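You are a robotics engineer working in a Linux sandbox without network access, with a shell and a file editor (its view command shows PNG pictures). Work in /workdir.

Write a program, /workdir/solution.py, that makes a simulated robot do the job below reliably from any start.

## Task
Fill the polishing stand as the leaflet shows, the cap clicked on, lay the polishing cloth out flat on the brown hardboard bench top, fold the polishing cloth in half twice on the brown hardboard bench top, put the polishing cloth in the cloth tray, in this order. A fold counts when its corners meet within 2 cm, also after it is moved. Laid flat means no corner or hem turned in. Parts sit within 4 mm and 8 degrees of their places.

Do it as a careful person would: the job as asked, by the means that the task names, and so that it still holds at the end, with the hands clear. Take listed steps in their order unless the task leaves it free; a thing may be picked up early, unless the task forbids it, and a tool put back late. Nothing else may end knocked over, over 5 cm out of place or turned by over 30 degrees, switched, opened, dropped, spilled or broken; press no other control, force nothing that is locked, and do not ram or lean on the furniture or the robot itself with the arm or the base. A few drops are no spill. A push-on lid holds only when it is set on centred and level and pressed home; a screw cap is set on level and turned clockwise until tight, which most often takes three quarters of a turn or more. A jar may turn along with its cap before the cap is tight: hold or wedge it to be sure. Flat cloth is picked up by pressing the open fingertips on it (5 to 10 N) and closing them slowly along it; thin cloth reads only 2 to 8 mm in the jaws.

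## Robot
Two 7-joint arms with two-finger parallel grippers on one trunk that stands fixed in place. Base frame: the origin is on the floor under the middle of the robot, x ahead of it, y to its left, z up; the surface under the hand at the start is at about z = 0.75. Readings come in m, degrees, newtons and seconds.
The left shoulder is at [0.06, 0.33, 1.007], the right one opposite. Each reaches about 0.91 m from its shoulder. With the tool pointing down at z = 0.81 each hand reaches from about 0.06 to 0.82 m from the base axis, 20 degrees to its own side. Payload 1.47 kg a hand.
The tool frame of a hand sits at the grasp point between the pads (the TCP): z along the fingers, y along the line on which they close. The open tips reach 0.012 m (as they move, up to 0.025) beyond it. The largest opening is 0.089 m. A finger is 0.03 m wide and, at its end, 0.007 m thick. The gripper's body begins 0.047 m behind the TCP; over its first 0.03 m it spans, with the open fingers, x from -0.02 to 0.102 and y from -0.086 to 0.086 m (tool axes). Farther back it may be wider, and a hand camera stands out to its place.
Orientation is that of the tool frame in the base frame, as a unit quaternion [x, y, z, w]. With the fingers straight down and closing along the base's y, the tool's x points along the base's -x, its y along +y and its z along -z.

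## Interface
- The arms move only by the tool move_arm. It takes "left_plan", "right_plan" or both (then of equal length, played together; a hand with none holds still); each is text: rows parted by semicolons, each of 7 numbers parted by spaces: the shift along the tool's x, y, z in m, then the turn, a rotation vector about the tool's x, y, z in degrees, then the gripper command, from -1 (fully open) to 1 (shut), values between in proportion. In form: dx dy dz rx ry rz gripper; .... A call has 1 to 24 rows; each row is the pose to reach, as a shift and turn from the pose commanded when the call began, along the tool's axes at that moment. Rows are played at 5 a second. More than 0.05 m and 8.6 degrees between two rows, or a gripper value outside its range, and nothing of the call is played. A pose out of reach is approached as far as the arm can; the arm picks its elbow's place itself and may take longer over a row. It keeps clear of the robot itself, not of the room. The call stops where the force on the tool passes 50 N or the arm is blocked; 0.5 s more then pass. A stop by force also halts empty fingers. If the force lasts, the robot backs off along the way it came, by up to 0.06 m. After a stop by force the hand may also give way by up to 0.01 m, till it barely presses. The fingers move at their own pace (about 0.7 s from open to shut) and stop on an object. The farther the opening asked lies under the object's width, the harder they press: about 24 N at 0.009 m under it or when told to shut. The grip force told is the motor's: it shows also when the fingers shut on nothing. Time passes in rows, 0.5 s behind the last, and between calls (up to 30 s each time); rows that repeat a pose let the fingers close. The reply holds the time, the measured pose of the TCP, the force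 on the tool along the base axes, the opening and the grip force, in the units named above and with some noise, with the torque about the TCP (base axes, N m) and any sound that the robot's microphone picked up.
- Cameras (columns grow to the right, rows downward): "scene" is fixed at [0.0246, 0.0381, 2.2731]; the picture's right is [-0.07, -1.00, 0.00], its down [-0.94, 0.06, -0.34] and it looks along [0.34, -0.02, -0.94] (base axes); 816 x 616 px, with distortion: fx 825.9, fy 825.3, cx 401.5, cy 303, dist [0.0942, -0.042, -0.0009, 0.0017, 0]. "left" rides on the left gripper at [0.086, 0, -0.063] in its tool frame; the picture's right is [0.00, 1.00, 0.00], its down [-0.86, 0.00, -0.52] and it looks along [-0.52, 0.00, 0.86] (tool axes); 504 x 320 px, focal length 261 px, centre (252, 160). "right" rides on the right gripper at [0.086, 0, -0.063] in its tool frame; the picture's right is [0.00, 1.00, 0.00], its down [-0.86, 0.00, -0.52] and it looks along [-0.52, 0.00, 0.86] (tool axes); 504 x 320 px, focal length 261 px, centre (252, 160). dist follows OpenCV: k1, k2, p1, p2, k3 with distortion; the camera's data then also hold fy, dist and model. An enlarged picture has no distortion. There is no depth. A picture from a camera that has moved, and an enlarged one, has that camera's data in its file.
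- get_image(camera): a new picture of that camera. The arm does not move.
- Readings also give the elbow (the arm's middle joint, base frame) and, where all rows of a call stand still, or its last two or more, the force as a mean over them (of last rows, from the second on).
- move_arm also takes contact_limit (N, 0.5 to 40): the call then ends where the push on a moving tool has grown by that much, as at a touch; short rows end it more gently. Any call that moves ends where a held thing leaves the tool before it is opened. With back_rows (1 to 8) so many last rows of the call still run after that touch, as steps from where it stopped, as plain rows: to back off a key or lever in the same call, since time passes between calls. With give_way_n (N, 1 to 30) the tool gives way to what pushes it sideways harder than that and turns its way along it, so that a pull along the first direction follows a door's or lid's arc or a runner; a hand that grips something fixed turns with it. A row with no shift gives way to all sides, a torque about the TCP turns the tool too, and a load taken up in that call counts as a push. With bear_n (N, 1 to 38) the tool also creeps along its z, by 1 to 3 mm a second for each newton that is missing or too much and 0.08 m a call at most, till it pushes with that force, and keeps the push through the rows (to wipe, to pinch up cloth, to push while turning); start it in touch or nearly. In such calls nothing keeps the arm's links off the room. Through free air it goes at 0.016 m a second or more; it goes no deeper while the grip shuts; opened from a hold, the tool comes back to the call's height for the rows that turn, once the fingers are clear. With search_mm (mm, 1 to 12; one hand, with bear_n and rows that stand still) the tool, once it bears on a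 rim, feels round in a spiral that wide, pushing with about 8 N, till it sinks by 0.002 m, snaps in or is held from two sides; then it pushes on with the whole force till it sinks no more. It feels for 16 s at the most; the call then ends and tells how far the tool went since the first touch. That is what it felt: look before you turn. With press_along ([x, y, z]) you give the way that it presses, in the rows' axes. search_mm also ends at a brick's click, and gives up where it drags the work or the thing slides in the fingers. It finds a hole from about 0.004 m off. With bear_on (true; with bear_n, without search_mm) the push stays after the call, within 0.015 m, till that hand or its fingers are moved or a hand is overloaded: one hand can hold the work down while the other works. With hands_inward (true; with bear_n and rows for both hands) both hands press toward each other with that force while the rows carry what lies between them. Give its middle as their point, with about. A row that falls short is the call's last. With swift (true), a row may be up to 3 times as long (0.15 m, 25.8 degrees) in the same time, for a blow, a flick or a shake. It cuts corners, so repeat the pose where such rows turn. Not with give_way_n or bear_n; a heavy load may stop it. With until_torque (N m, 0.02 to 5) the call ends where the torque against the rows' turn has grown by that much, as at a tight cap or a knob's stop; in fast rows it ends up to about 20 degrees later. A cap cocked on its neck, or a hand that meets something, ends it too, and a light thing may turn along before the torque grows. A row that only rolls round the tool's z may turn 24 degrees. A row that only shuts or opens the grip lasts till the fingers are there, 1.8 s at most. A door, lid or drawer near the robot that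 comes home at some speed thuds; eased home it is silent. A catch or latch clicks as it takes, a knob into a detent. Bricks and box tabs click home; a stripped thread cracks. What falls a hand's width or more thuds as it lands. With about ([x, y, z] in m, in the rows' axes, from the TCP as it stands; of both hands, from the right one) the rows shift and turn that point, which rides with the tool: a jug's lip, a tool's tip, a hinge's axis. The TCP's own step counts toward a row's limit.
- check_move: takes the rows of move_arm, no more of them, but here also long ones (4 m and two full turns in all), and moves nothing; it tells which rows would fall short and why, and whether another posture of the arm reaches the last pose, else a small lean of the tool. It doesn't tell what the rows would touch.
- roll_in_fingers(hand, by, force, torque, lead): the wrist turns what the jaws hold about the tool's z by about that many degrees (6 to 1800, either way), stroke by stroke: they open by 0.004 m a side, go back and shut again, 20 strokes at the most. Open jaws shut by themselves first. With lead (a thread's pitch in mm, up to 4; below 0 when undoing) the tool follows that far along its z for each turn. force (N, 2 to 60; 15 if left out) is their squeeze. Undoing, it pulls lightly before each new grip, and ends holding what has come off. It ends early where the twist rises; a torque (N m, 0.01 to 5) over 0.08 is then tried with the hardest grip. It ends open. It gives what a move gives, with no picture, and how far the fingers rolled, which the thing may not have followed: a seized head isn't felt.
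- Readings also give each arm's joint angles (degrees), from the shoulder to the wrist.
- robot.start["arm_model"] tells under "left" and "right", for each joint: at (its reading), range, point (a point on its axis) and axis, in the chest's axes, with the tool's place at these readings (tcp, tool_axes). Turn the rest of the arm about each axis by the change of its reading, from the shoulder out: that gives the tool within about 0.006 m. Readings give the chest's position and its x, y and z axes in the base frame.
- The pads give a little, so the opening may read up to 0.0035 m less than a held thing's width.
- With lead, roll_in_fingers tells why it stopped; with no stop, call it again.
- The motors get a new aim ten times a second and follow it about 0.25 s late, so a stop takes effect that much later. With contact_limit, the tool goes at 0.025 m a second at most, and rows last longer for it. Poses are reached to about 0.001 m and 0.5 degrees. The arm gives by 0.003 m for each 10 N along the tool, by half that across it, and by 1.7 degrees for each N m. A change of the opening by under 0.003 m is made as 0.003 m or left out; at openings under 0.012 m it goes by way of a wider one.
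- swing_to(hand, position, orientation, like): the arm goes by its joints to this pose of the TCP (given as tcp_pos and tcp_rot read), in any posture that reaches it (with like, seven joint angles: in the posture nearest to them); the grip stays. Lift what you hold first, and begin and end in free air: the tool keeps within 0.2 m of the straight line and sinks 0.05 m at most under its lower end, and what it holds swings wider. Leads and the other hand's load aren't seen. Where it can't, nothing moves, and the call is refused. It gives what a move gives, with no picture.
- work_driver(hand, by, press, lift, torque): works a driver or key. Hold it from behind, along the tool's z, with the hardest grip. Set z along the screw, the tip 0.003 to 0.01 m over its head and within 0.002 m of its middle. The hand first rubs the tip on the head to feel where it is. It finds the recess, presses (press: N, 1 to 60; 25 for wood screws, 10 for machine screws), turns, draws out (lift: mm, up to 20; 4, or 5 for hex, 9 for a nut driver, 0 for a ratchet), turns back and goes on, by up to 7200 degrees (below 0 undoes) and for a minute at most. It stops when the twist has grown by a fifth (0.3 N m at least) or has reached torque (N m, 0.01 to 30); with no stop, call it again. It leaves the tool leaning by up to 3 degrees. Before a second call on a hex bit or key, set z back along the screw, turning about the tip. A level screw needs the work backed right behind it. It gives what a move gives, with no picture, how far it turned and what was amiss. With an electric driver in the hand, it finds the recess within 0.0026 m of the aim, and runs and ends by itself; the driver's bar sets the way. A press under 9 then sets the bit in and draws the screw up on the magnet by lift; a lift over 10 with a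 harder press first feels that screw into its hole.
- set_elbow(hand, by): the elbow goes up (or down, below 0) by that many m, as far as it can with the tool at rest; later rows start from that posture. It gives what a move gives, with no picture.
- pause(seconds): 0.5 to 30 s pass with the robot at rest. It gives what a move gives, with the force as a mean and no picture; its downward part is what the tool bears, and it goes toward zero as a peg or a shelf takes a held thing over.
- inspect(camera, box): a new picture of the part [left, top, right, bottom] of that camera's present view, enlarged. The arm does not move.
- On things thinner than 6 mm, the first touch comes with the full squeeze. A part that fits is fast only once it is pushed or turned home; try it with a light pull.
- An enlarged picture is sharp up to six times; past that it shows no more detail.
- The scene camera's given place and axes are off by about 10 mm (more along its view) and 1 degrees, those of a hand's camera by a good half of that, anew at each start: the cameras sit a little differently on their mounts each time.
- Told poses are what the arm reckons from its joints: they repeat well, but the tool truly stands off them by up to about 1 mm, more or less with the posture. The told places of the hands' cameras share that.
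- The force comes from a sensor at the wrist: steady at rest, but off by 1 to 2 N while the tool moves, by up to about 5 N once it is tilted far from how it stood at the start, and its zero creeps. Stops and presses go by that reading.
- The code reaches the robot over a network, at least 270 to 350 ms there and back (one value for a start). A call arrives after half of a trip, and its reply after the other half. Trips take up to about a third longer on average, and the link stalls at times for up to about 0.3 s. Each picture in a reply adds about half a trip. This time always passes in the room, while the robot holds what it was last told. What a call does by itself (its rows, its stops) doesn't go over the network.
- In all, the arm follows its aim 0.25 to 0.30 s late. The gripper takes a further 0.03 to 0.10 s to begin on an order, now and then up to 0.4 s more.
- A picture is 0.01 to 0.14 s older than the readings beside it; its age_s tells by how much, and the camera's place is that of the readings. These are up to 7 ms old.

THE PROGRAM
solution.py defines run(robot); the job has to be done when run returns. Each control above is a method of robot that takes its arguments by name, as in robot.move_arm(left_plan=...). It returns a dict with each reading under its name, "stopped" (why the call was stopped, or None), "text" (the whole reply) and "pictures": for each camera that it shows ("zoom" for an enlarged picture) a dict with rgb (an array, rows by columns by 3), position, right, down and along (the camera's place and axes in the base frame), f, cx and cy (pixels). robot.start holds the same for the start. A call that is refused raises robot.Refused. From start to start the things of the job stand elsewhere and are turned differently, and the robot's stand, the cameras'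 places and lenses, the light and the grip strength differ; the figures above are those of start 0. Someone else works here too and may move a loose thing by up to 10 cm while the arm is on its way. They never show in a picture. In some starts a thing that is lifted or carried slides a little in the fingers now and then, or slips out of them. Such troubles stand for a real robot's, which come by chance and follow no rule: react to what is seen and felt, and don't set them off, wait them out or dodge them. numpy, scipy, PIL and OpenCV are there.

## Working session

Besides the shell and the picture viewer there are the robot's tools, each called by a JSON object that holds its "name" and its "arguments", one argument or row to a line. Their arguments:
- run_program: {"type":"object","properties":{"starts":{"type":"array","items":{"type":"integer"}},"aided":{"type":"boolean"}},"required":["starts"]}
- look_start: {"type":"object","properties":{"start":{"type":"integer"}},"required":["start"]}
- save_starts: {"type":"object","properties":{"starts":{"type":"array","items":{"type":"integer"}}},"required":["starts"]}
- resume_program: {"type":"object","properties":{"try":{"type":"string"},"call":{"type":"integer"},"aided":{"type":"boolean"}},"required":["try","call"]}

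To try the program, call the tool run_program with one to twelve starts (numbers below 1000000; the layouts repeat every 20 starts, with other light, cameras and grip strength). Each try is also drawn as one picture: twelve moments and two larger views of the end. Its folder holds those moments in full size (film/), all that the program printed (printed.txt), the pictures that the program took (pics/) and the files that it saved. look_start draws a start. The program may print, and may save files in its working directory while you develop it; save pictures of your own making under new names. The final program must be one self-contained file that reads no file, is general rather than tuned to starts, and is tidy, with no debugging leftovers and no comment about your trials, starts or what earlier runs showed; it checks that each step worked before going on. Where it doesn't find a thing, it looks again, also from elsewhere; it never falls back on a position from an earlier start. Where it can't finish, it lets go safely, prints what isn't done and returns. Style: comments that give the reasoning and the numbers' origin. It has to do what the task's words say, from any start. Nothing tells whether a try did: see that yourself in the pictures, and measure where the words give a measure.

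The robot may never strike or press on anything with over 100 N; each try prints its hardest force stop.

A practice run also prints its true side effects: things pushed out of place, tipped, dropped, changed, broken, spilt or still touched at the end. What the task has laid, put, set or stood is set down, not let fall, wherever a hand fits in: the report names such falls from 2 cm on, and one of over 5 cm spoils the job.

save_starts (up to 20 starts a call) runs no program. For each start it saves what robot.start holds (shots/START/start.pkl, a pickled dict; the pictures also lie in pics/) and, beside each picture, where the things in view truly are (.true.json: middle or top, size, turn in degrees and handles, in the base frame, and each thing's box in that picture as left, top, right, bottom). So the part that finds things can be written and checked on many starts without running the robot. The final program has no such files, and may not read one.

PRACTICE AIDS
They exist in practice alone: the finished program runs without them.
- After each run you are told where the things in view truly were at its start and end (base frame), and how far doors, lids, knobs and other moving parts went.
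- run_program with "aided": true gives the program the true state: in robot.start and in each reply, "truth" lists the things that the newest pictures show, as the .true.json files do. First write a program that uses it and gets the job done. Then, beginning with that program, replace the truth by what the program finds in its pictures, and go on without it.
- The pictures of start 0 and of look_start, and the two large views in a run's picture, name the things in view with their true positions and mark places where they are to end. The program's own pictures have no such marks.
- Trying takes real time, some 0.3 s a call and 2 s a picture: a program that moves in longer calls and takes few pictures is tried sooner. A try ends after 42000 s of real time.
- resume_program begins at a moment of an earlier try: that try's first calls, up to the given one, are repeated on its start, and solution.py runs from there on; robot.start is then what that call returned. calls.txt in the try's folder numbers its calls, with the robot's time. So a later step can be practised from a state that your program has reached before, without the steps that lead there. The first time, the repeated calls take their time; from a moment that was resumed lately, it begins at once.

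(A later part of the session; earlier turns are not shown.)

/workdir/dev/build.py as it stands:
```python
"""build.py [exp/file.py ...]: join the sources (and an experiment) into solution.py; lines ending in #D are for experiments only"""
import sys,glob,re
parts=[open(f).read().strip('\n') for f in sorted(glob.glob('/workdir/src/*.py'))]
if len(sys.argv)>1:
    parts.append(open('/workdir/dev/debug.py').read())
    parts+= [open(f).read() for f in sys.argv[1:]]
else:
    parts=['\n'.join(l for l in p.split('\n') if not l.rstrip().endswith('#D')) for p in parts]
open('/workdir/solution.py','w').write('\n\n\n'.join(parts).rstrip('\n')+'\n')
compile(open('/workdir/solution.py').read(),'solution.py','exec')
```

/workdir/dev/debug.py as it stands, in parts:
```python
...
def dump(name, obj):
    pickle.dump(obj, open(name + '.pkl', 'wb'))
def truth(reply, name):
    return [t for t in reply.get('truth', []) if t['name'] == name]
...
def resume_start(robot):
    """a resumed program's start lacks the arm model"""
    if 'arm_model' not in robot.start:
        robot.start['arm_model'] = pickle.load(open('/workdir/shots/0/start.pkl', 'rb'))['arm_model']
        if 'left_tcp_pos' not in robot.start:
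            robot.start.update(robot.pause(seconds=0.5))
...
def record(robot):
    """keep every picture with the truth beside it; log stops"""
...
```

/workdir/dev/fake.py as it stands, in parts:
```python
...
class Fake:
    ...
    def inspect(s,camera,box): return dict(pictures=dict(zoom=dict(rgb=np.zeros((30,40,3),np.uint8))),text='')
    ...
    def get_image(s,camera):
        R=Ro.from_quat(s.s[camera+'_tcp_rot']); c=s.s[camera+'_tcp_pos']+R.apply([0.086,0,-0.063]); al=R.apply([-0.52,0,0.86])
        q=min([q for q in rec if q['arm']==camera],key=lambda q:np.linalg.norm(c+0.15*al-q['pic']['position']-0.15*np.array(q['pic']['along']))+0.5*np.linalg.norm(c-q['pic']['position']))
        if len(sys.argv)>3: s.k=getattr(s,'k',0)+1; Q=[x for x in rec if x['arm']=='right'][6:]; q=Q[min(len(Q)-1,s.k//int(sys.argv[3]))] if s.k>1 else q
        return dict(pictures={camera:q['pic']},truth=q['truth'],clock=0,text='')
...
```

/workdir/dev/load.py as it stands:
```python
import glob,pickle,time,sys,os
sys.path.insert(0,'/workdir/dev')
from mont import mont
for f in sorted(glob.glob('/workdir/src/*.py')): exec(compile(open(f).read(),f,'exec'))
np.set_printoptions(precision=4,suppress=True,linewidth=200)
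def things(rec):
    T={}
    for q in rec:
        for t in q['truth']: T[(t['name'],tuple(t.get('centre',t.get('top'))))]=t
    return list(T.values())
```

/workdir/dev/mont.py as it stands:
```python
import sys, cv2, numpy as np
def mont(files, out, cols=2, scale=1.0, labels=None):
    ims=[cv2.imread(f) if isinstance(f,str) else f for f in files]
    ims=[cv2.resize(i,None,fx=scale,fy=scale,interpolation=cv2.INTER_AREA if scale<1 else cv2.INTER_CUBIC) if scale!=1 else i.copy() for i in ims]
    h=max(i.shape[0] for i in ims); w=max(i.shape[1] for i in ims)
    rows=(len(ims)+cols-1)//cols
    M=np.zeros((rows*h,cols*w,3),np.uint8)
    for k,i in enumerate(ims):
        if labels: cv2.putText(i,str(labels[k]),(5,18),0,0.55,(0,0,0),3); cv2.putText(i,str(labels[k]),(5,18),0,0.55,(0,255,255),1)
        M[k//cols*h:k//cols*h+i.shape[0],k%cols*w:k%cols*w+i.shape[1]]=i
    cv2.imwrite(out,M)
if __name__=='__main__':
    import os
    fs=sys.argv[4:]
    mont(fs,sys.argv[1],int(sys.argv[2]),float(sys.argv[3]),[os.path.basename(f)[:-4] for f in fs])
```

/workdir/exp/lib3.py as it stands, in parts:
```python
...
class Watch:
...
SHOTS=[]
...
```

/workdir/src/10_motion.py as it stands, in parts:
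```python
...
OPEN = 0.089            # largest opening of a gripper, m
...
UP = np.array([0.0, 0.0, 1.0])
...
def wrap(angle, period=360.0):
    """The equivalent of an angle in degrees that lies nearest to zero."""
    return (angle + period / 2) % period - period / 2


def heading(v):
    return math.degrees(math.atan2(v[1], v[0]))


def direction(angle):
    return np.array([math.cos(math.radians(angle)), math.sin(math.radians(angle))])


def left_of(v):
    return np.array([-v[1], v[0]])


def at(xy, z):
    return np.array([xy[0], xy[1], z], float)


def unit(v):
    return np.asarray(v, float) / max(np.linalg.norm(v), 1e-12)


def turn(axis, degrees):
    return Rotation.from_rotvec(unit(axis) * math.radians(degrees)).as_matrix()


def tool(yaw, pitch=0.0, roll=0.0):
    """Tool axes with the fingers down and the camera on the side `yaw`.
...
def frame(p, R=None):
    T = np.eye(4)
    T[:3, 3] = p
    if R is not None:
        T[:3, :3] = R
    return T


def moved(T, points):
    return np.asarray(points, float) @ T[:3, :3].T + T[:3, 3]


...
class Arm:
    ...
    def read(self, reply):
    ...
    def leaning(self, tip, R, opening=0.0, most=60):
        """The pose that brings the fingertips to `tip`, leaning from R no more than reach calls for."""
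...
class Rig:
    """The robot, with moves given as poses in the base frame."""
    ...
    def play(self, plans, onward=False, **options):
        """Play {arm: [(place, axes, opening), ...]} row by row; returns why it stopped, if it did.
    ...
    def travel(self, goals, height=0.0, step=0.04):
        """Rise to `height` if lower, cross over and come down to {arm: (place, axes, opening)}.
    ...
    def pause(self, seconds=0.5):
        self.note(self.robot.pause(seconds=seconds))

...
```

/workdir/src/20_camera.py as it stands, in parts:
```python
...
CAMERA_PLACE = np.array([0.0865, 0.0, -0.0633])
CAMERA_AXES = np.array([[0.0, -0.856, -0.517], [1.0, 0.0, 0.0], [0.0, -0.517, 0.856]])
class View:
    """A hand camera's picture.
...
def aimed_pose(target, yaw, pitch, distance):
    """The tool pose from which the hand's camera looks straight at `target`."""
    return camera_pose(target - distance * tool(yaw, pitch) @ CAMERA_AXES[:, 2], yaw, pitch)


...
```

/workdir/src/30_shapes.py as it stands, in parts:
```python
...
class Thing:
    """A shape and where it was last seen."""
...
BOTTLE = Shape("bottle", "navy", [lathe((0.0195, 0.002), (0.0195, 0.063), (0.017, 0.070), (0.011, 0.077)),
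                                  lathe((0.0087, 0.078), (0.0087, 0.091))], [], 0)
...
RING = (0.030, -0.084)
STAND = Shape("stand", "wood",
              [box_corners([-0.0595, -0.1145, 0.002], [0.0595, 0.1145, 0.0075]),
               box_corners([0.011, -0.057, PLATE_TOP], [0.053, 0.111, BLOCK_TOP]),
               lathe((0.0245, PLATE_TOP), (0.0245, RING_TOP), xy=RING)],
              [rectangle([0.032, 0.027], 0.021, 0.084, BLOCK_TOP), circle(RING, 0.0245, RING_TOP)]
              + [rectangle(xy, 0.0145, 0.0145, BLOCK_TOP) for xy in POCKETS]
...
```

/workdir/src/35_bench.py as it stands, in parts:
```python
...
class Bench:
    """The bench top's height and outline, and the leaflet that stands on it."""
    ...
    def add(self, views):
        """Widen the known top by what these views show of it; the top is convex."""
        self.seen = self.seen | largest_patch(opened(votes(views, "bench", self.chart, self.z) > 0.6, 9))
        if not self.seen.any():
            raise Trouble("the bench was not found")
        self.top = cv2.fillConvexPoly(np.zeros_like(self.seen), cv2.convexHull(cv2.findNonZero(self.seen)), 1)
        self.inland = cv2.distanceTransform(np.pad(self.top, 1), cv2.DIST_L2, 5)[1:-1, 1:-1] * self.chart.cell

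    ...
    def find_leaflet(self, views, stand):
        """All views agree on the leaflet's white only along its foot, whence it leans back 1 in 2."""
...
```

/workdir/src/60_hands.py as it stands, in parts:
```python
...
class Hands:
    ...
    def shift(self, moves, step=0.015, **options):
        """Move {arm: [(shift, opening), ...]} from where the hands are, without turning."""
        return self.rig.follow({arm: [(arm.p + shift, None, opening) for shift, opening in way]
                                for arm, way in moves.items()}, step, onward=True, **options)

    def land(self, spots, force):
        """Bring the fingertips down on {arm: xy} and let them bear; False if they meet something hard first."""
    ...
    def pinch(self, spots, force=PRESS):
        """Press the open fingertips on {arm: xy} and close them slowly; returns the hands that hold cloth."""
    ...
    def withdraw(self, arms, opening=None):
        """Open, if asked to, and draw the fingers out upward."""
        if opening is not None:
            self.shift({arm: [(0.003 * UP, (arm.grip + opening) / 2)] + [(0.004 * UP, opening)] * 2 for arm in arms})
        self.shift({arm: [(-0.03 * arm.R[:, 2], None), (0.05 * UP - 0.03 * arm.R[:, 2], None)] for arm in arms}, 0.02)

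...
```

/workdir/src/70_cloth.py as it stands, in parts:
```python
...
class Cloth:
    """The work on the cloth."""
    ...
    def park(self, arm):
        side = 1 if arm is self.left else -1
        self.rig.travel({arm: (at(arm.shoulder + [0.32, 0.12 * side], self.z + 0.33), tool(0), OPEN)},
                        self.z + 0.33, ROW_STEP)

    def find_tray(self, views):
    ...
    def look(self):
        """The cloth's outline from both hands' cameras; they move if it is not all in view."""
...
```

View /tmp/m.png

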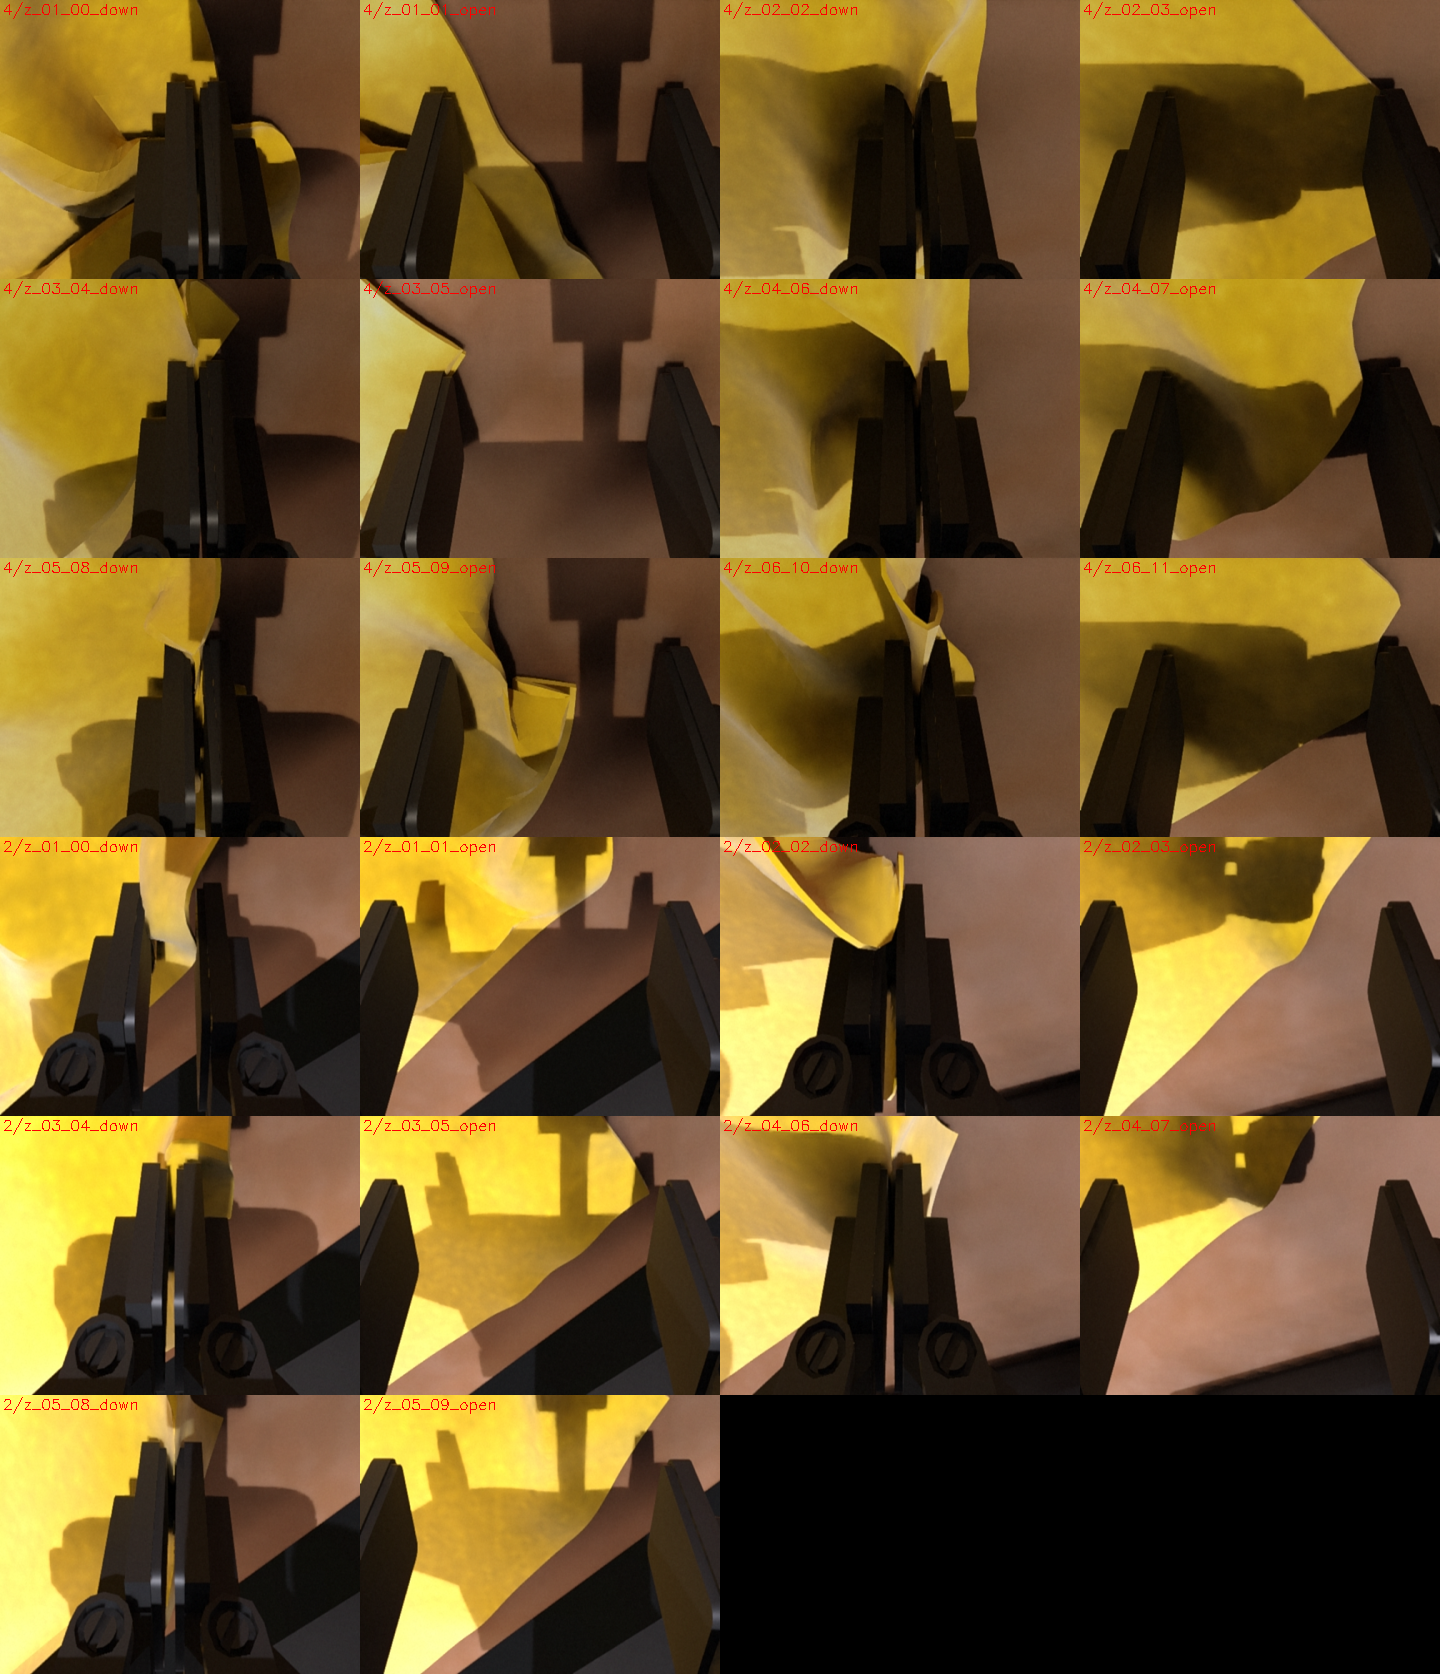

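```bash
cd /workdir && mkdir -p dev/state && cat > dev/state.py <<'P'
"""state.py run starts...: what a resumed cloth experiment needs, from that run's records"""
exec(open('/workdir/dev/load.py').read())
log=lambda *a:None
run=sys.argv[1]
for n in sys.argv[2:]:
    d='/workdir/runs/%s_start%s/'%(run,n); rec=pickle.load(open(d+'rec.pkl','rb')); txt=open(d+'log.txt').read().split('\n')
    nums=lambda l:[float(x) for x in re.findall(r'-?\d+\.\d*(?:e-?\d+)?',l)]
    last=lambda k:nums([l for l in txt if l.startswith(k)][-1])
    st=last('stand'); tr=last('tray ['); z=last('calibrate')[6]
    arm=lambda a:[q for q in rec if q['arm']==a]
    mount={a:arm(a)[-1]['mount'] for a in('left','right')}; col={a:arm(a)[-1]['bench'] for a in('left','right')}
    V=lambda a,k:[View(q['pic'],mount[a],q['w'],col[a]) for q in arm(a)[:k]]
    b=Bench(); b.z=z; stand=Thing(STAND,frame(st[:3],turn(UP,st[3]))); L=V('left',10); b.add(L); b.find_leaflet(L,stand); b.add(V('right',6))
    clocks={int(l.split()[0]):float(l.split()[1]) for l in open(d+'calls.txt') if l[0].isdigit()}
    pickle.dump(dict(mount=mount,col=col,z=z,stand=stand.T,tray=frame(at(tr[:2],z),turn(UP,tr[2])),site=np.array(last('site')[:2]),bench={k:v for k,v in vars(b).items() if k!='chart'},clocks=clocks),open('/workdir/dev/state/%s_%s.pkl'%(run,n),'wb'))
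P
python3 dev/state.py 011 1 2 4 8 15 7 6 13 18 9 0
cat > exp/lib4.py <<'P'
def resumed(robot,key):
    """experiment only: the cloth's worker as it was in an earlier try"""
    resume_start(robot)
    if 'chest position' not in robot.start: robot.start['chest position']=[0,0,1.007]
    s=pickle.load(open('/workdir/dev/state/%s.pkl'%key,'rb')); robot=record(robot); rig=Rig(robot)
    for a in rig.arms: a.mount=s['mount'][a.name]; a.bench=s['col'][a.name]; a.grip=a.width
    bench=Bench(); vars(bench).update(s['bench']); stand=Thing(STAND,s['stand'])
    c=Cloth(rig,bench,stand,np.concatenate([stand.cloud,moved(stand.T@frame(at(RING,0.02)),BOTTLE.cloud),bench.leaflet]))
    global find_fixture
    keep=find_fixture; find_fixture=lambda *a:(s['tray'],1.0); c.find_tray([]); find_fixture=keep; c.site=s['site']
    return c
def zoom(rig,arm,point,tag,size=0.05):
    """enlarged picture round a place, and the true corners"""
    place=arm.p+arm.R@CAMERA_PLACE; q=(np.asarray(point)-place)@(arm.R@CAMERA_AXES); u,v=261*q[:2]/q[2]+[252,160]; h=max(30,261*size/q[2])
    u,v=np.clip(u,h,503-h),np.clip(v,min(h,159),319-min(h,159))
    r=rig.robot.inspect(camera=arm.name,box=[int(u-h),max(0,int(v-0.75*h)),int(u+h),min(319,int(v+0.75*h))])
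    cv2.imwrite('z_%02d_%s.png'%(len(SHOTS),tag),cv2.resize(np.ascontiguousarray(r['pictures']['zoom']['rgb'][...,::-1]),(440,330),interpolation=cv2.INTER_AREA)); SHOTS.append(tag)
    t=truth(r,'polishing cloth')
    if t: log('   T',tag,((np.array(t[0]['own_corners'])-[0,0,0.75])*1000).round().astype(int).tolist(),'top',t[0]['top_z'])
def corners_now(rig,tag,arm=None):
    r=rig.robot.inspect(camera='scene',box=[250,100,560,400]) if arm is None else rig.robot.get_image(camera=arm.name)
    t=truth(r,'polishing cloth')
    if t: log('   T',tag,((np.array(t[0]['own_corners'])-[0,0,0.75])*1000).round().astype(int).tolist(),'top',t[0]['top_z'])
    return np.array(t[0]['own_corners']) if t else None
P
cat > exp/r1.py <<'P'
def run(robot):
    import traceback
    t0=time.time(); log(list(robot.start.keys()))
    try:
        c=resumed(robot,'011_4'); rig=c.rig; L,R=rig.arms; h=c.hands; z=c.z
        o=c.look(); C=Watch.C; ear=C[1][:2]; inw=unit(o.middle-ear); log('ear',ear,inw)
        # left camera watches from the near side
        rig.travel({L:(*aimed_pose(at(ear,z+0.04),-50,35,0.27),OPEN)},z+0.25,0.048); zoom(rig,L,at(ear,z),'rest')
        xy=ear+0.055*inw; yaw=wrap(heading(inw)-90,180)
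        rig.travel({R:(*R.leaning(at(xy,z+0.05),tool(yaw),0.04),0.04)},z+0.12,0.048)
        h.pinch({R:xy}); zoom(rig,L,at(ear,z+0.02),'pinched')
        h.shift({R:[(at(0.02*inw,0.10),None)]},0.012); rig.pause(1.0); zoom(rig,L,at(ear+0.04*inw,z+0.06),'lifted',0.07)
        # shake
        p=R.p.copy(); rows=[(p+at(0.03*s*inw,0),R.R,0) for s in (1,-1,1,-1,1,-1,0,0)]
        log(rig.play({R:rows},swift=True)); zoom(rig,L,at(ear+0.04*inw,z+0.06),'shaken',0.07)
        rows=[(p+0.04*s*UP,R.R,0) for s in (1,-0.5,1,-0.5,1,-0.5,0,0)]
        log(rig.play({R:rows},swift=True)); zoom(rig,L,at(ear+0.04*inw,z+0.06),'bobbed',0.07)
        h.shift({R:[(at(-0.05*inw,-0.03),None),(at(-0.02*inw,-0.085),None)]},0.01); zoom(rig,L,at(ear,z+0.02),'down')
        h.withdraw([R],0.04); zoom(rig,L,at(ear,z+0.02),'free')
        c.look()
    except Exception:
        log(traceback.format_exc())
    log('wall',time.time()-t0)
P
python3 dev/build.py exp/lib3.py exp/lib4.py exp/r1.py
```

```text
(no output)
```

{"name": "resume_program", "arguments": {
  "try": "011_start4",
  "call": 145,
  "aided": true
}}

```text
start 4: the program ran to its end; ended at 398 s after 30 calls; force stops 2, the hardest at 55 N; side effects: none; picture: runs/012_start4/film.png
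truly, at the start (base frame, m): compound bar middle [0.535, 0.431, 0.78], turned 11.0 degrees; compound bar middle [0.511, 0.178, 0.78], turned 107.0 degrees; compound bar middle [0.482, 0.462, 0.78], turned 161.0 degrees; compound bar middle [0.547, 0.593, 0.78], turned 132.0 degrees; felt wheel middle [0.382, 0.402, 0.76], turned -179.0 degrees; felt wheel middle [0.622, 0.232, 0.76], turned 112.0 degrees; felt wheel middle [0.452, 0.255, 0.76], turned -80.0 degrees; felt wheel middle [0.378, 0.173, 0.76], turned 38.0 degrees; alloy polish middle [0.353, 0.624, 0.795], turned -27.0 degrees; polish cap middle [0.43, 0.508, 0.758], turned 141.0 degrees; polishing cloth middle [0.555, 0.031, 0.765], its own corners [[0.668, 0.053, 0.751], [0.664, -0.047, 0.751], [0.544, -0.092, 0.756], [0.413, 0.08, 0.751]], 38% lying open; brown hardboard bench top top [0.7, 0.06, 0.75], turned -90.0 degrees; polish tray top [0.619, -0.285, 0.754], turned -111.0 degrees; cloth tray middle [0.619, -0.285, 0.765], turned -111.0 degrees
truly, at the end (base frame, m): compound bar middle [0.535, 0.431, 0.78], turned 11.0 degrees; compound bar middle [0.48, 0.639, 0.78], turned 107.0 degrees; compound bar middle [0.482, 0.462, 0.78], turned 161.0 degrees; compound bar middle [0.547, 0.593, 0.78], turned 132.0 degrees; felt wheel middle [0.382, 0.402, 0.76], turned -179.0 degrees; felt wheel middle [0.748, 0.476, 0.76], turned 120.0 degrees; felt wheel middle [0.733, 0.541, 0.76], turned -76.0 degrees; felt wheel middle [0.479, 0.38, 0.76], turned 39.0 degrees; alloy polish middle [0.353, 0.624, 0.795], turned -27.0 degrees; polish cap middle [0.43, 0.508, 0.758], turned 141.0 degrees; polishing cloth middle [0.606, 0.066, 0.751], its own corners [[0.76, 0.219, 0.754], [0.737, -0.075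, 0.751], [0.449, -0.088, 0.751], [0.452, 0.224, 0.751]], 99% lying open; brown hardboard bench top top [0.7, 0.06, 0.75], turned -90.0 degrees; polish tray top [0.619, -0.285, 0.754], turned -111.0 degrees; polishing stand middle [0.635, 0.395, 0.769], turned -90.0 degrees; cloth tray middle [0.619, -0.285, 0.765], turned -111.0 degrees
```

```bash
cd /workdir; ls -d runs/012*; cat runs/012*/log.txt | cut -c1-250
```

```text
runs/012_start4
['stopped', 'text', 'clock', 'left_tcp_pos', 'left_tcp_rot', 'left_wrist_force', 'left_wrist_torque', 'left_width', 'left_grasp_force', 'left_joint angles', 'left_elbow', 'right_tcp_pos', 'right_tcp_rot', 'right_wrist_force', 'right_wrist_torque', 'r
tray [ 0.6189 -0.2897] 69.25132833759356 1.0
LOOK heap t=358 n=6 area 1.009 sides 281 315 310 314 diag 438 424 wav 23 whole True flat False flaws 1.5 2.9 3.0 1.1 1.0
  TRUE open 0.99 top 16 sides 295 288 312 308 diag 437 413 at [[157, 154, 4], [134, -140, 1], [-154, -153, 1], [-151, 159, 1]]
ear [ 0.737 -0.075] [-0.692   0.7219]
   T rest [[760, 219, 4], [737, -75, 1], [449, -88, 1], [452, 224, 1]] top 0.766
   STOP call 10 stopped in row 8 (right hand): the force on the tool passed its limit at 55 N (the readings are from after the
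   STOP call 11 stopped in row 13 (left hand): the force on the tool passed its limit at 53 N (the readings are from after the
   T pinched [[760, 219, 4], [737, -75, 1], [449, -88, 1], [452, 224, 1]] top 0.766
   T lifted [[760, 219, 4], [737, -75, 1], [449, -88, 1], [452, 224, 1]] top 0.766
None
   T shaken [[760, 219, 4], [737, -75, 1], [449, -88, 1], [452, 224, 1]] top 0.766
None
   T bobbed [[760, 219, 4], [737, -75, 1], [449, -88, 1], [452, 224, 1]] top 0.766
   T down [[760, 219, 4], [737, -75, 1], [449, -88, 1], [452, 224, 1]] top 0.766
   SHORT clock: 389.7 |                 right joints allow a turn about the tool's z of: [190.0, -190.0] | chest position: [0.0001, -0.0, 1.0071] | chest axes: [[1.0, 0.0, 0.0], [0.0, 1.0, 0.0], [0.0, 0.0, 1.0]] | stops so far: 2, the hardest at 55 N
   T free [[760, 219, 4], [737, -75, 1], [449, -88, 1], [452, 224, 1]] top 0.766
LOOK heap t=397 n=30 area 1.009 sides 282 315 309 315 diag 438 425 wav 22 whole True flat False flaws 1.3 3.0 1.3 1.2
  TRUE open 0.99 top 16 sides 295 288 312 308 diag 437 413 at [[156, 154, 4], [133, -140, 1], [-155, -153, 1], [-152, 159, 1]]
wall 139.63412618637085
```

```bash
cd /workdir && ls runs/012_start4 && cat exp/r1.py | head -5
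```

```text
calls.txt
film
film.png
log.txt
pics
printed.txt
rec.pkl
solution.py
top_01_heap.png
top_02_heap.png
z_00_rest.png
z_01_pinched.png
z_02_lifted.png
z_03_shaken.png
z_04_bobbed.png
z_05_down.png
z_06_free.png
def run(robot):
    import traceback
    t0=time.time(); log(list(robot.start.keys()))
    try:
        c=resumed(robot,'011_4'); rig=c.rig; L,R=rig.arms; h=c.hands; z=c.z
```

View /workdir/runs/012_start4/z_00_rest.png

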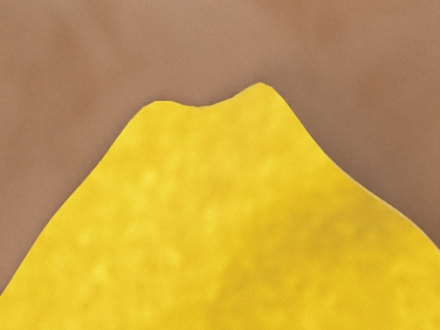

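```bash
cd /workdir && sed -i 's/rig.travel({L:(\*aimed_pose(at(ear,z+0.04),-50,35,0.27),OPEN)},z+0.25,0.048); zoom(rig,L,at(ear,z),.rest.)/rig.travel({L:(*camera_pose([0.62,0.25,z+0.19],-70,22),OPEN)},z+0.2,0.048); zoom(rig,L,at(ear,z),"rest")/' exp/r1.py && grep -n camera_pose exp/r1.py && python3 dev/build.py exp/lib3.py exp/lib4.py exp/r1.py
```

```text
8:        rig.travel({L:(*camera_pose([0.62,0.25,z+0.19],-70,22),OPEN)},z+0.2,0.048); zoom(rig,L,at(ear,z),"rest")
```

{"name": "resume_program", "arguments": {
  "try": "011_start4",
  "call": 145,
  "aided": true
}}

```text
start 4: the program ran to its end; ended at 403 s after 31 calls; force stops 0; side effects: none; picture: runs/013_start4/film.png
truly, at the start (base frame, m): compound bar middle [0.535, 0.431, 0.78], turned 11.0 degrees; compound bar middle [0.511, 0.178, 0.78], turned 107.0 degrees; compound bar middle [0.482, 0.462, 0.78], turned 161.0 degrees; compound bar middle [0.547, 0.593, 0.78], turned 132.0 degrees; felt wheel middle [0.382, 0.402, 0.76], turned -179.0 degrees; felt wheel middle [0.622, 0.232, 0.76], turned 112.0 degrees; felt wheel middle [0.452, 0.255, 0.76], turned -80.0 degrees; felt wheel middle [0.378, 0.173, 0.76], turned 38.0 degrees; alloy polish middle [0.353, 0.624, 0.795], turned -27.0 degrees; polish cap middle [0.43, 0.508, 0.758], turned 141.0 degrees; polishing cloth middle [0.555, 0.031, 0.765], its own corners [[0.668, 0.053, 0.751], [0.664, -0.047, 0.751], [0.544, -0.092, 0.756], [0.413, 0.08, 0.751]], 38% lying open; brown hardboard bench top top [0.7, 0.06, 0.75], turned -90.0 degrees; polish tray top [0.619, -0.285, 0.754], turned -111.0 degrees; cloth tray middle [0.619, -0.285, 0.765], turned -111.0 degrees
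truly, at the end (base frame, m): compound bar middle [0.535, 0.431, 0.78], turned 11.0 degrees; compound bar middle [0.48, 0.639, 0.78], turned 107.0 degrees; compound bar middle [0.482, 0.462, 0.78], turned 161.0 degrees; compound bar middle [0.547, 0.593, 0.78], turned 132.0 degrees; felt wheel middle [0.748, 0.476, 0.76], turned 120.0 degrees; felt wheel middle [0.733, 0.541, 0.76], turned -76.0 degrees; felt wheel middle [0.479, 0.38, 0.76], turned 39.0 degrees; alloy polish middle [0.353, 0.624, 0.795], turned -27.0 degrees; polish cap middle [0.43, 0.508, 0.758], turned 141.0 degrees; polishing cloth middle [0.642, 0.032, 0.754], its own corners [[0.804, 0.169, 0.752], [0.736, -0.062, 0.751], [0.504, -0.133, 0.751], [0.49, 0.182, 0.751]], 87% lying open; brown hardboard bench top top [0.7, 0.06, 0.75], turned -90.0 degrees; polish tray top [0.619, -0.285, 0.754], turned -111.0 degrees; cloth tray middle [0.619, -0.285, 0.765], turned -111.0 degrees; polishing stand middle [0.635, 0.395, 0.769], turned -90.0 degrees
```

```bash
cd /workdir; cat > dev/last.sh <<'P'
#!/bin/bash
# last.sh [cols] [dir]: log and pictures of the newest try
d=${2:-$(ls -d /workdir/runs/* | tail -1)}; echo $d; cut -c1-220 $d/log.txt | grep -v "^\['stopped\|^tray \["
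python3 - $d ${1:-4} <<'Q'
import sys,glob,cv2,numpy as np
sys.path.insert(0,'/workdir/dev'); exec(open('/workdir/dev/mont.py').read())
F=sorted(glob.glob(sys.argv[1]+'/z_*.png'))+sorted(glob.glob(sys.argv[1]+'/top_*.png'))
I=[cv2.imread(f) for f in F]; I=[cv2.resize(i,(int(i.shape[1]*270/i.shape[0]),270),interpolation=cv2.INTER_AREA) for i in I]
if F: mont(I,'/tmp/m.png',int(sys.argv[2]),1.0,[f.split('/')[-1][:-4] for f in F])
Q
P
chmod +x dev/last.sh; dev/last.sh
```

```text
/workdir/runs/013_start4
LOOK heap t=358 n=6 area 1.010 sides 280 316 308 315 diag 438 424 wav 23 whole True flat False flaws 1.6 2.8 1.3 0.8
  TRUE open 0.99 top 16 sides 295 288 312 308 diag 437 413 at [[157, 155, 4], [134, -139, 1], [-154, -152, 1], [-151, 160, 1]]
ear [ 0.737 -0.075] [-0.6916  0.7223]
   T rest [[760, 219, 4], [737, -75, 1], [449, -88, 1], [452, 224, 1]] top 0.766
   landed r h 1.9 F 7
   pinch r w 2.1
   T pinched [[769, 208, 4], [726, -78, 1], [461, -100, 1], [461, 211, 1]] top 0.771
   T lifted [[778, 191, 4], [685, -12, 32], [475, -109, 1], [465, 206, 1]] top 0.858
None
   T shaken [[794, 164, 3], [685, -12, 32], [491, -123, 1], [483, 192, 1]] top 0.858
None
   T bobbed [[799, 168, 3], [687, -12, 28], [512, -131, 1], [486, 184, 1]] top 0.855
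   T down [[803, 171, 3], [723, -63, 1], [504, -133, 1], [490, 182, 1]] top 0.8
   T free [[804, 169, 2], [736, -62, 1], [504, -133, 1], [490, 182, 1]] top 0.789
LOOK heap t=402 n=31 area 0.873 sides 315 264 233 315 diag 361 425 wav 36 whole True flat False flaws 1.2 2.8 1.3 1.4
  TRUE open 0.87 top 39 sides 241 243 315 314 diag 426 346 at [[171, 131, 2], [103, -100, 1], [-129, -171, 1], [-143, 144, 1]]
wall 187.70789337158203Traceback (most recent call last):
  File "<stdin>", line 2, in <module>
  File "<string>", line 15, in <module>
IndexError: list index out of range
```

View /tmp/m.png

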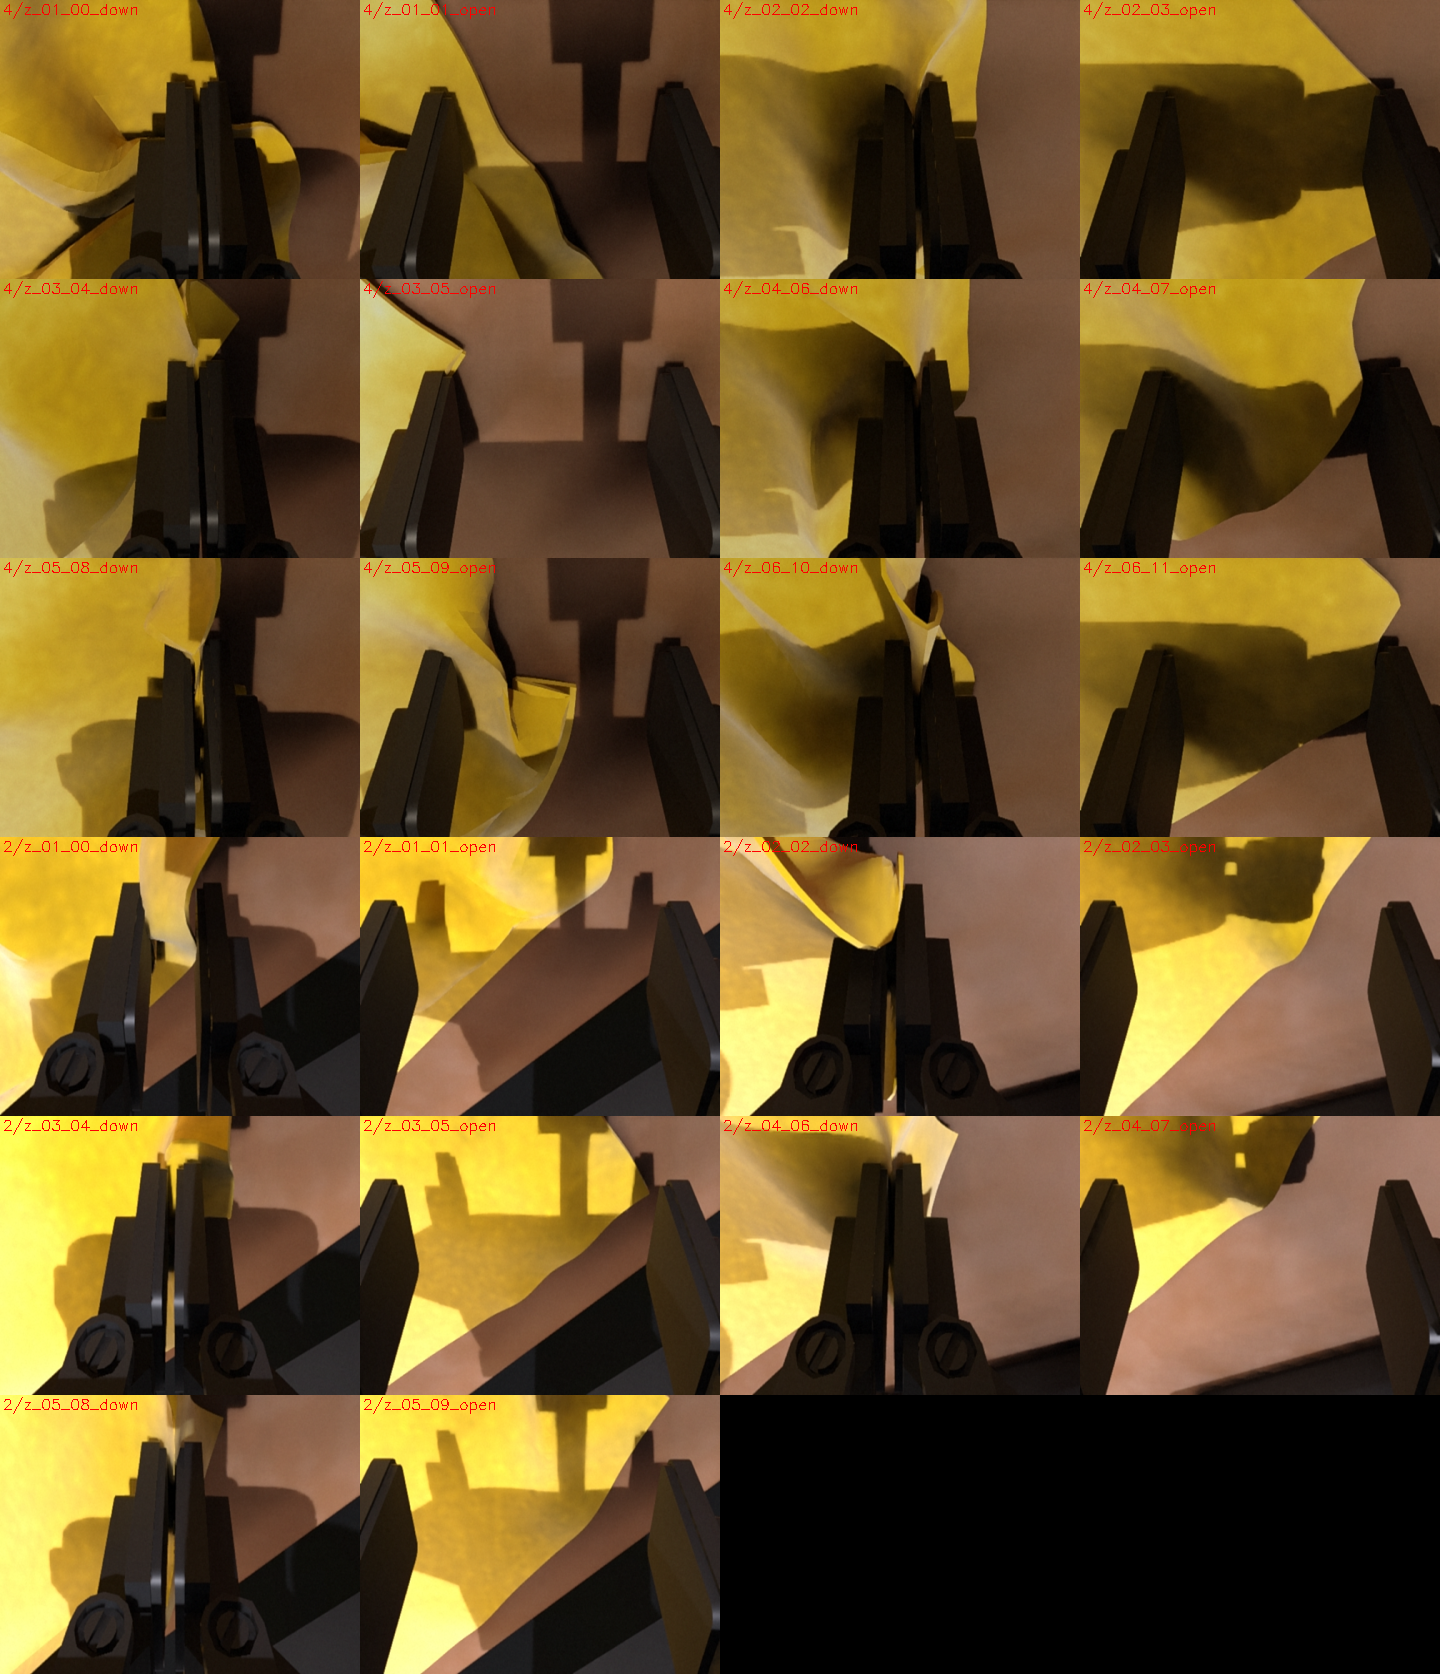

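```bash
cd /workdir && sed -i "s/exec(open('\/workdir\/dev\/mont.py').read())/from mont import mont/" dev/last.sh && dev/last.sh >/dev/null
```

```text
(no output)
```

View /tmp/m.png

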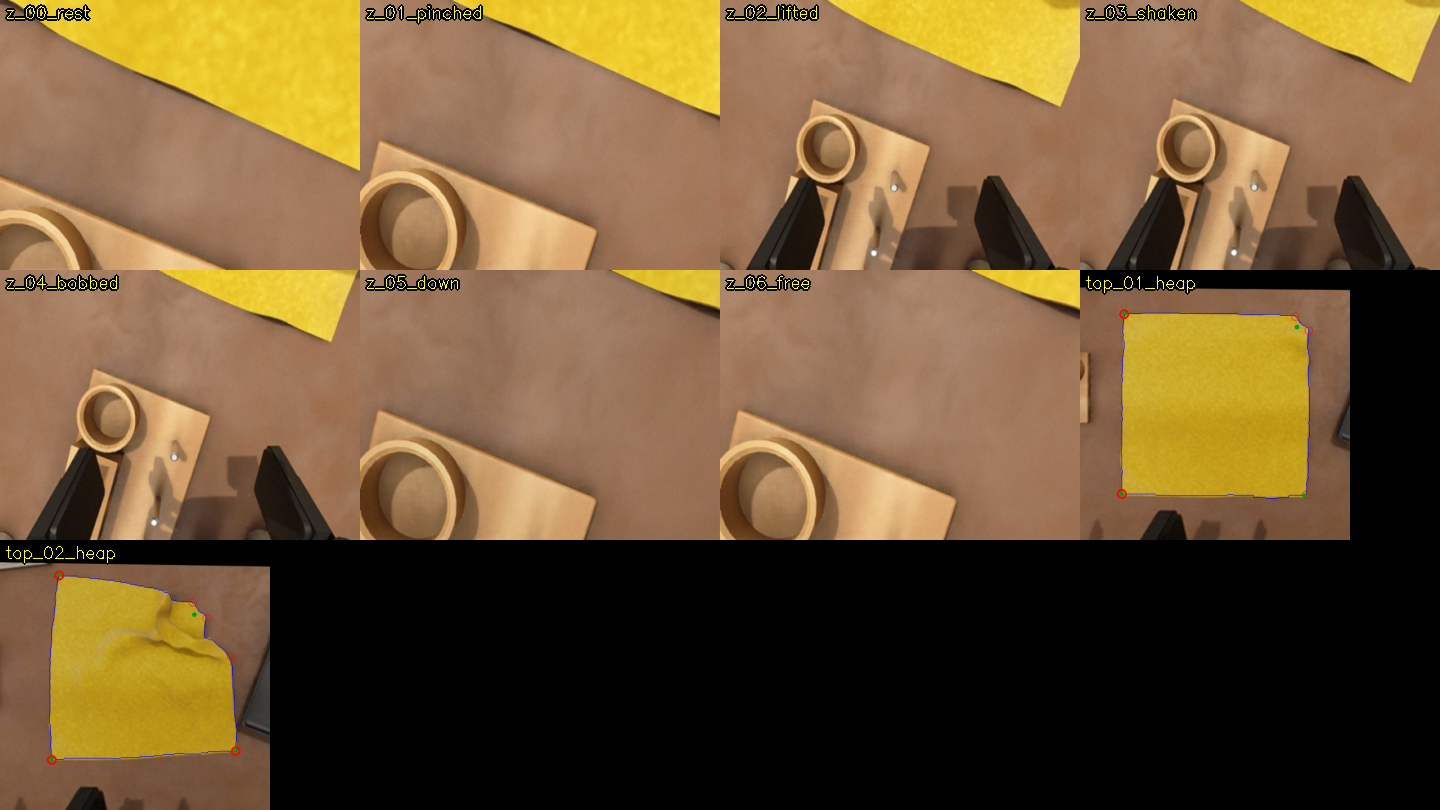

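```bash
cd /workdir && cat > exp/r2.py <<'P'
def run(robot):
    import traceback
    t0=time.time()
    try:
        c=resumed(robot,'011_4'); rig=c.rig; L,R=rig.arms; h=c.hands; z=c.z
        c.park(L); ear=np.array([0.737,-0.075]); inw=direction(135); side=left_of(inw); yaw=45
        def over(xy,w=0.0,yaw=45,hh=0.03): rig.travel({R:(*R.leaning(at(xy,z+hh),tool(yaw),w),w)},z+0.03,0.04)
        def check(tag):
            nonlocal ear
            rig.travel({R:(*R.leaning(at(ear-0.02*direction(45),z+0.08),tool(45)),0.07)},z+0.03,0.04); zoom(rig,R,at(ear,z),tag,0.07)
            ear=np.array(truth(rig.robot.last,'polishing cloth')[0]['own_corners'][1][:2])
        def rub(xy,d,F,yaw=45):
            over(xy,yaw=yaw); h.land({R:xy},F); h.shift({R:[(at(d,0),None)]},0.005,bear_n=F); log('rub F',R.force); h.shift({R:[(0.03*UP,None)]})
        check('rest')
        rub(ear+0.002*inw,0.04*inw,8); check('in8')
        rub(ear+0.015*inw,-0.04*inw,4); check('back')
        rub(ear-0.008*inw,0.04*inw,20); check('in20')
        rub(ear+0.015*inw,-0.04*inw,4); check('back')
        xy=ear-0.008*inw; over(xy,0.03,-45); h.pinch({R:xy}); h.shift({R:[(0.02*UP,None)]}); h.withdraw([R],0.04); check('horns')
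    except Exception:
        log(traceback.format_exc())
    log('wall',time.time()-t0)
P
python3 dev/build.py exp/lib3.py exp/lib4.py exp/r2.py
```

```text
(no output)
```

{"name": "resume_program", "arguments": {
  "try": "011_start4",
  "call": 145,
  "aided": true
}}

```text
start 4: the program ran to its end; ended at 448 s after 41 calls; force stops 0; side effects: none; picture: runs/014_start4/film.png
truly, at the start (base frame, m): compound bar middle [0.535, 0.431, 0.78], turned 11.0 degrees; compound bar middle [0.511, 0.178, 0.78], turned 107.0 degrees; compound bar middle [0.482, 0.462, 0.78], turned 161.0 degrees; compound bar middle [0.547, 0.593, 0.78], turned 132.0 degrees; felt wheel middle [0.382, 0.402, 0.76], turned -179.0 degrees; felt wheel middle [0.622, 0.232, 0.76], turned 112.0 degrees; felt wheel middle [0.452, 0.255, 0.76], turned -80.0 degrees; felt wheel middle [0.378, 0.173, 0.76], turned 38.0 degrees; alloy polish middle [0.353, 0.624, 0.795], turned -27.0 degrees; polish cap middle [0.43, 0.508, 0.758], turned 141.0 degrees; polishing cloth middle [0.555, 0.031, 0.765], its own corners [[0.668, 0.053, 0.751], [0.664, -0.047, 0.751], [0.544, -0.092, 0.756], [0.413, 0.08, 0.751]], 38% lying open; brown hardboard bench top top [0.7, 0.06, 0.75], turned -90.0 degrees; polish tray top [0.619, -0.285, 0.754], turned -111.0 degrees; cloth tray middle [0.619, -0.285, 0.765], turned -111.0 degrees
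truly, at the end (base frame, m): compound bar middle [0.535, 0.431, 0.78], turned 11.0 degrees; compound bar middle [0.48, 0.639, 0.78], turned 107.0 degrees; compound bar middle [0.482, 0.462, 0.78], turned 161.0 degrees; compound bar middle [0.547, 0.593, 0.78], turned 132.0 degrees; felt wheel middle [0.382, 0.402, 0.76], turned -179.0 degrees; felt wheel middle [0.748, 0.476, 0.76], turned 120.0 degrees; felt wheel middle [0.733, 0.541, 0.76], turned -76.0 degrees; felt wheel middle [0.479, 0.38, 0.76], turned 39.0 degrees; alloy polish middle [0.353, 0.624, 0.795], turned -27.0 degrees; polish cap middle [0.43, 0.508, 0.758], turned 141.0 degrees; polishing cloth middle [0.65, 0.027, 0.751], its own corners [[0.795, 0.187, 0.753], [0.796, -0.102, 0.751], [0.503, -0.139, 0.751], [0.485, 0.176, 0.751]], 100% lying open; brown hardboard bench top top [0.7, 0.06, 0.75], turned -90.0 degrees; polish tray top [0.619, -0.285, 0.754], turned -111.0 degrees; cloth tray middle [0.619, -0.285, 0.765], turned -111.0 degrees; polishing stand middle [0.635, 0.395, 0.769], turned -90.0 degrees
```

```bash
cd /workdir; dev/last.sh 3
```

```text
/workdir/runs/014_start4
   T rest [[760, 219, 4], [737, -75, 1], [449, -88, 1], [452, 224, 1]] top 0.766
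rub F [ 1.4 -1.7  8. ]
   T in8 [[760, 219, 4], [738, -71, 1], [449, -88, 1], [452, 224, 1]] top 0.762
rub F [-1.1  0.6  3.9]
   T back [[778, 200, 4], [765, -95, 1], [468, -110, 1], [468, 203, 1]] top 0.758
rub F [ 3.5 -3.6 20.1]
   SHORT clock: 393.7 |                 right joints allow a turn about the tool's z of: [210.0, -170.0] | chest position: [0.0001, -0.0, 1.0071] | chest axes: [[1.0, 0.0, 0.0], [0.0, 1.0, 0.0], [0.0, 0.0, 1.0]]
   T in20 [[778, 201, 4], [765, -90, 1], [473, -113, 1], [469, 201, 1]] top 0.761
rub F [-1.   1.3  3.9]
   T back [[793, 186, 4], [785, -109, 1], [489, -129, 1], [484, 183, 1]] top 0.757
   landed r h 6.8 F 5
   pinch r w 0.0
   T horns [[795, 187, 3], [796, -102, 1], [503, -139, 1], [485, 176, 1]] top 0.757
wall 428.8703372478485
```

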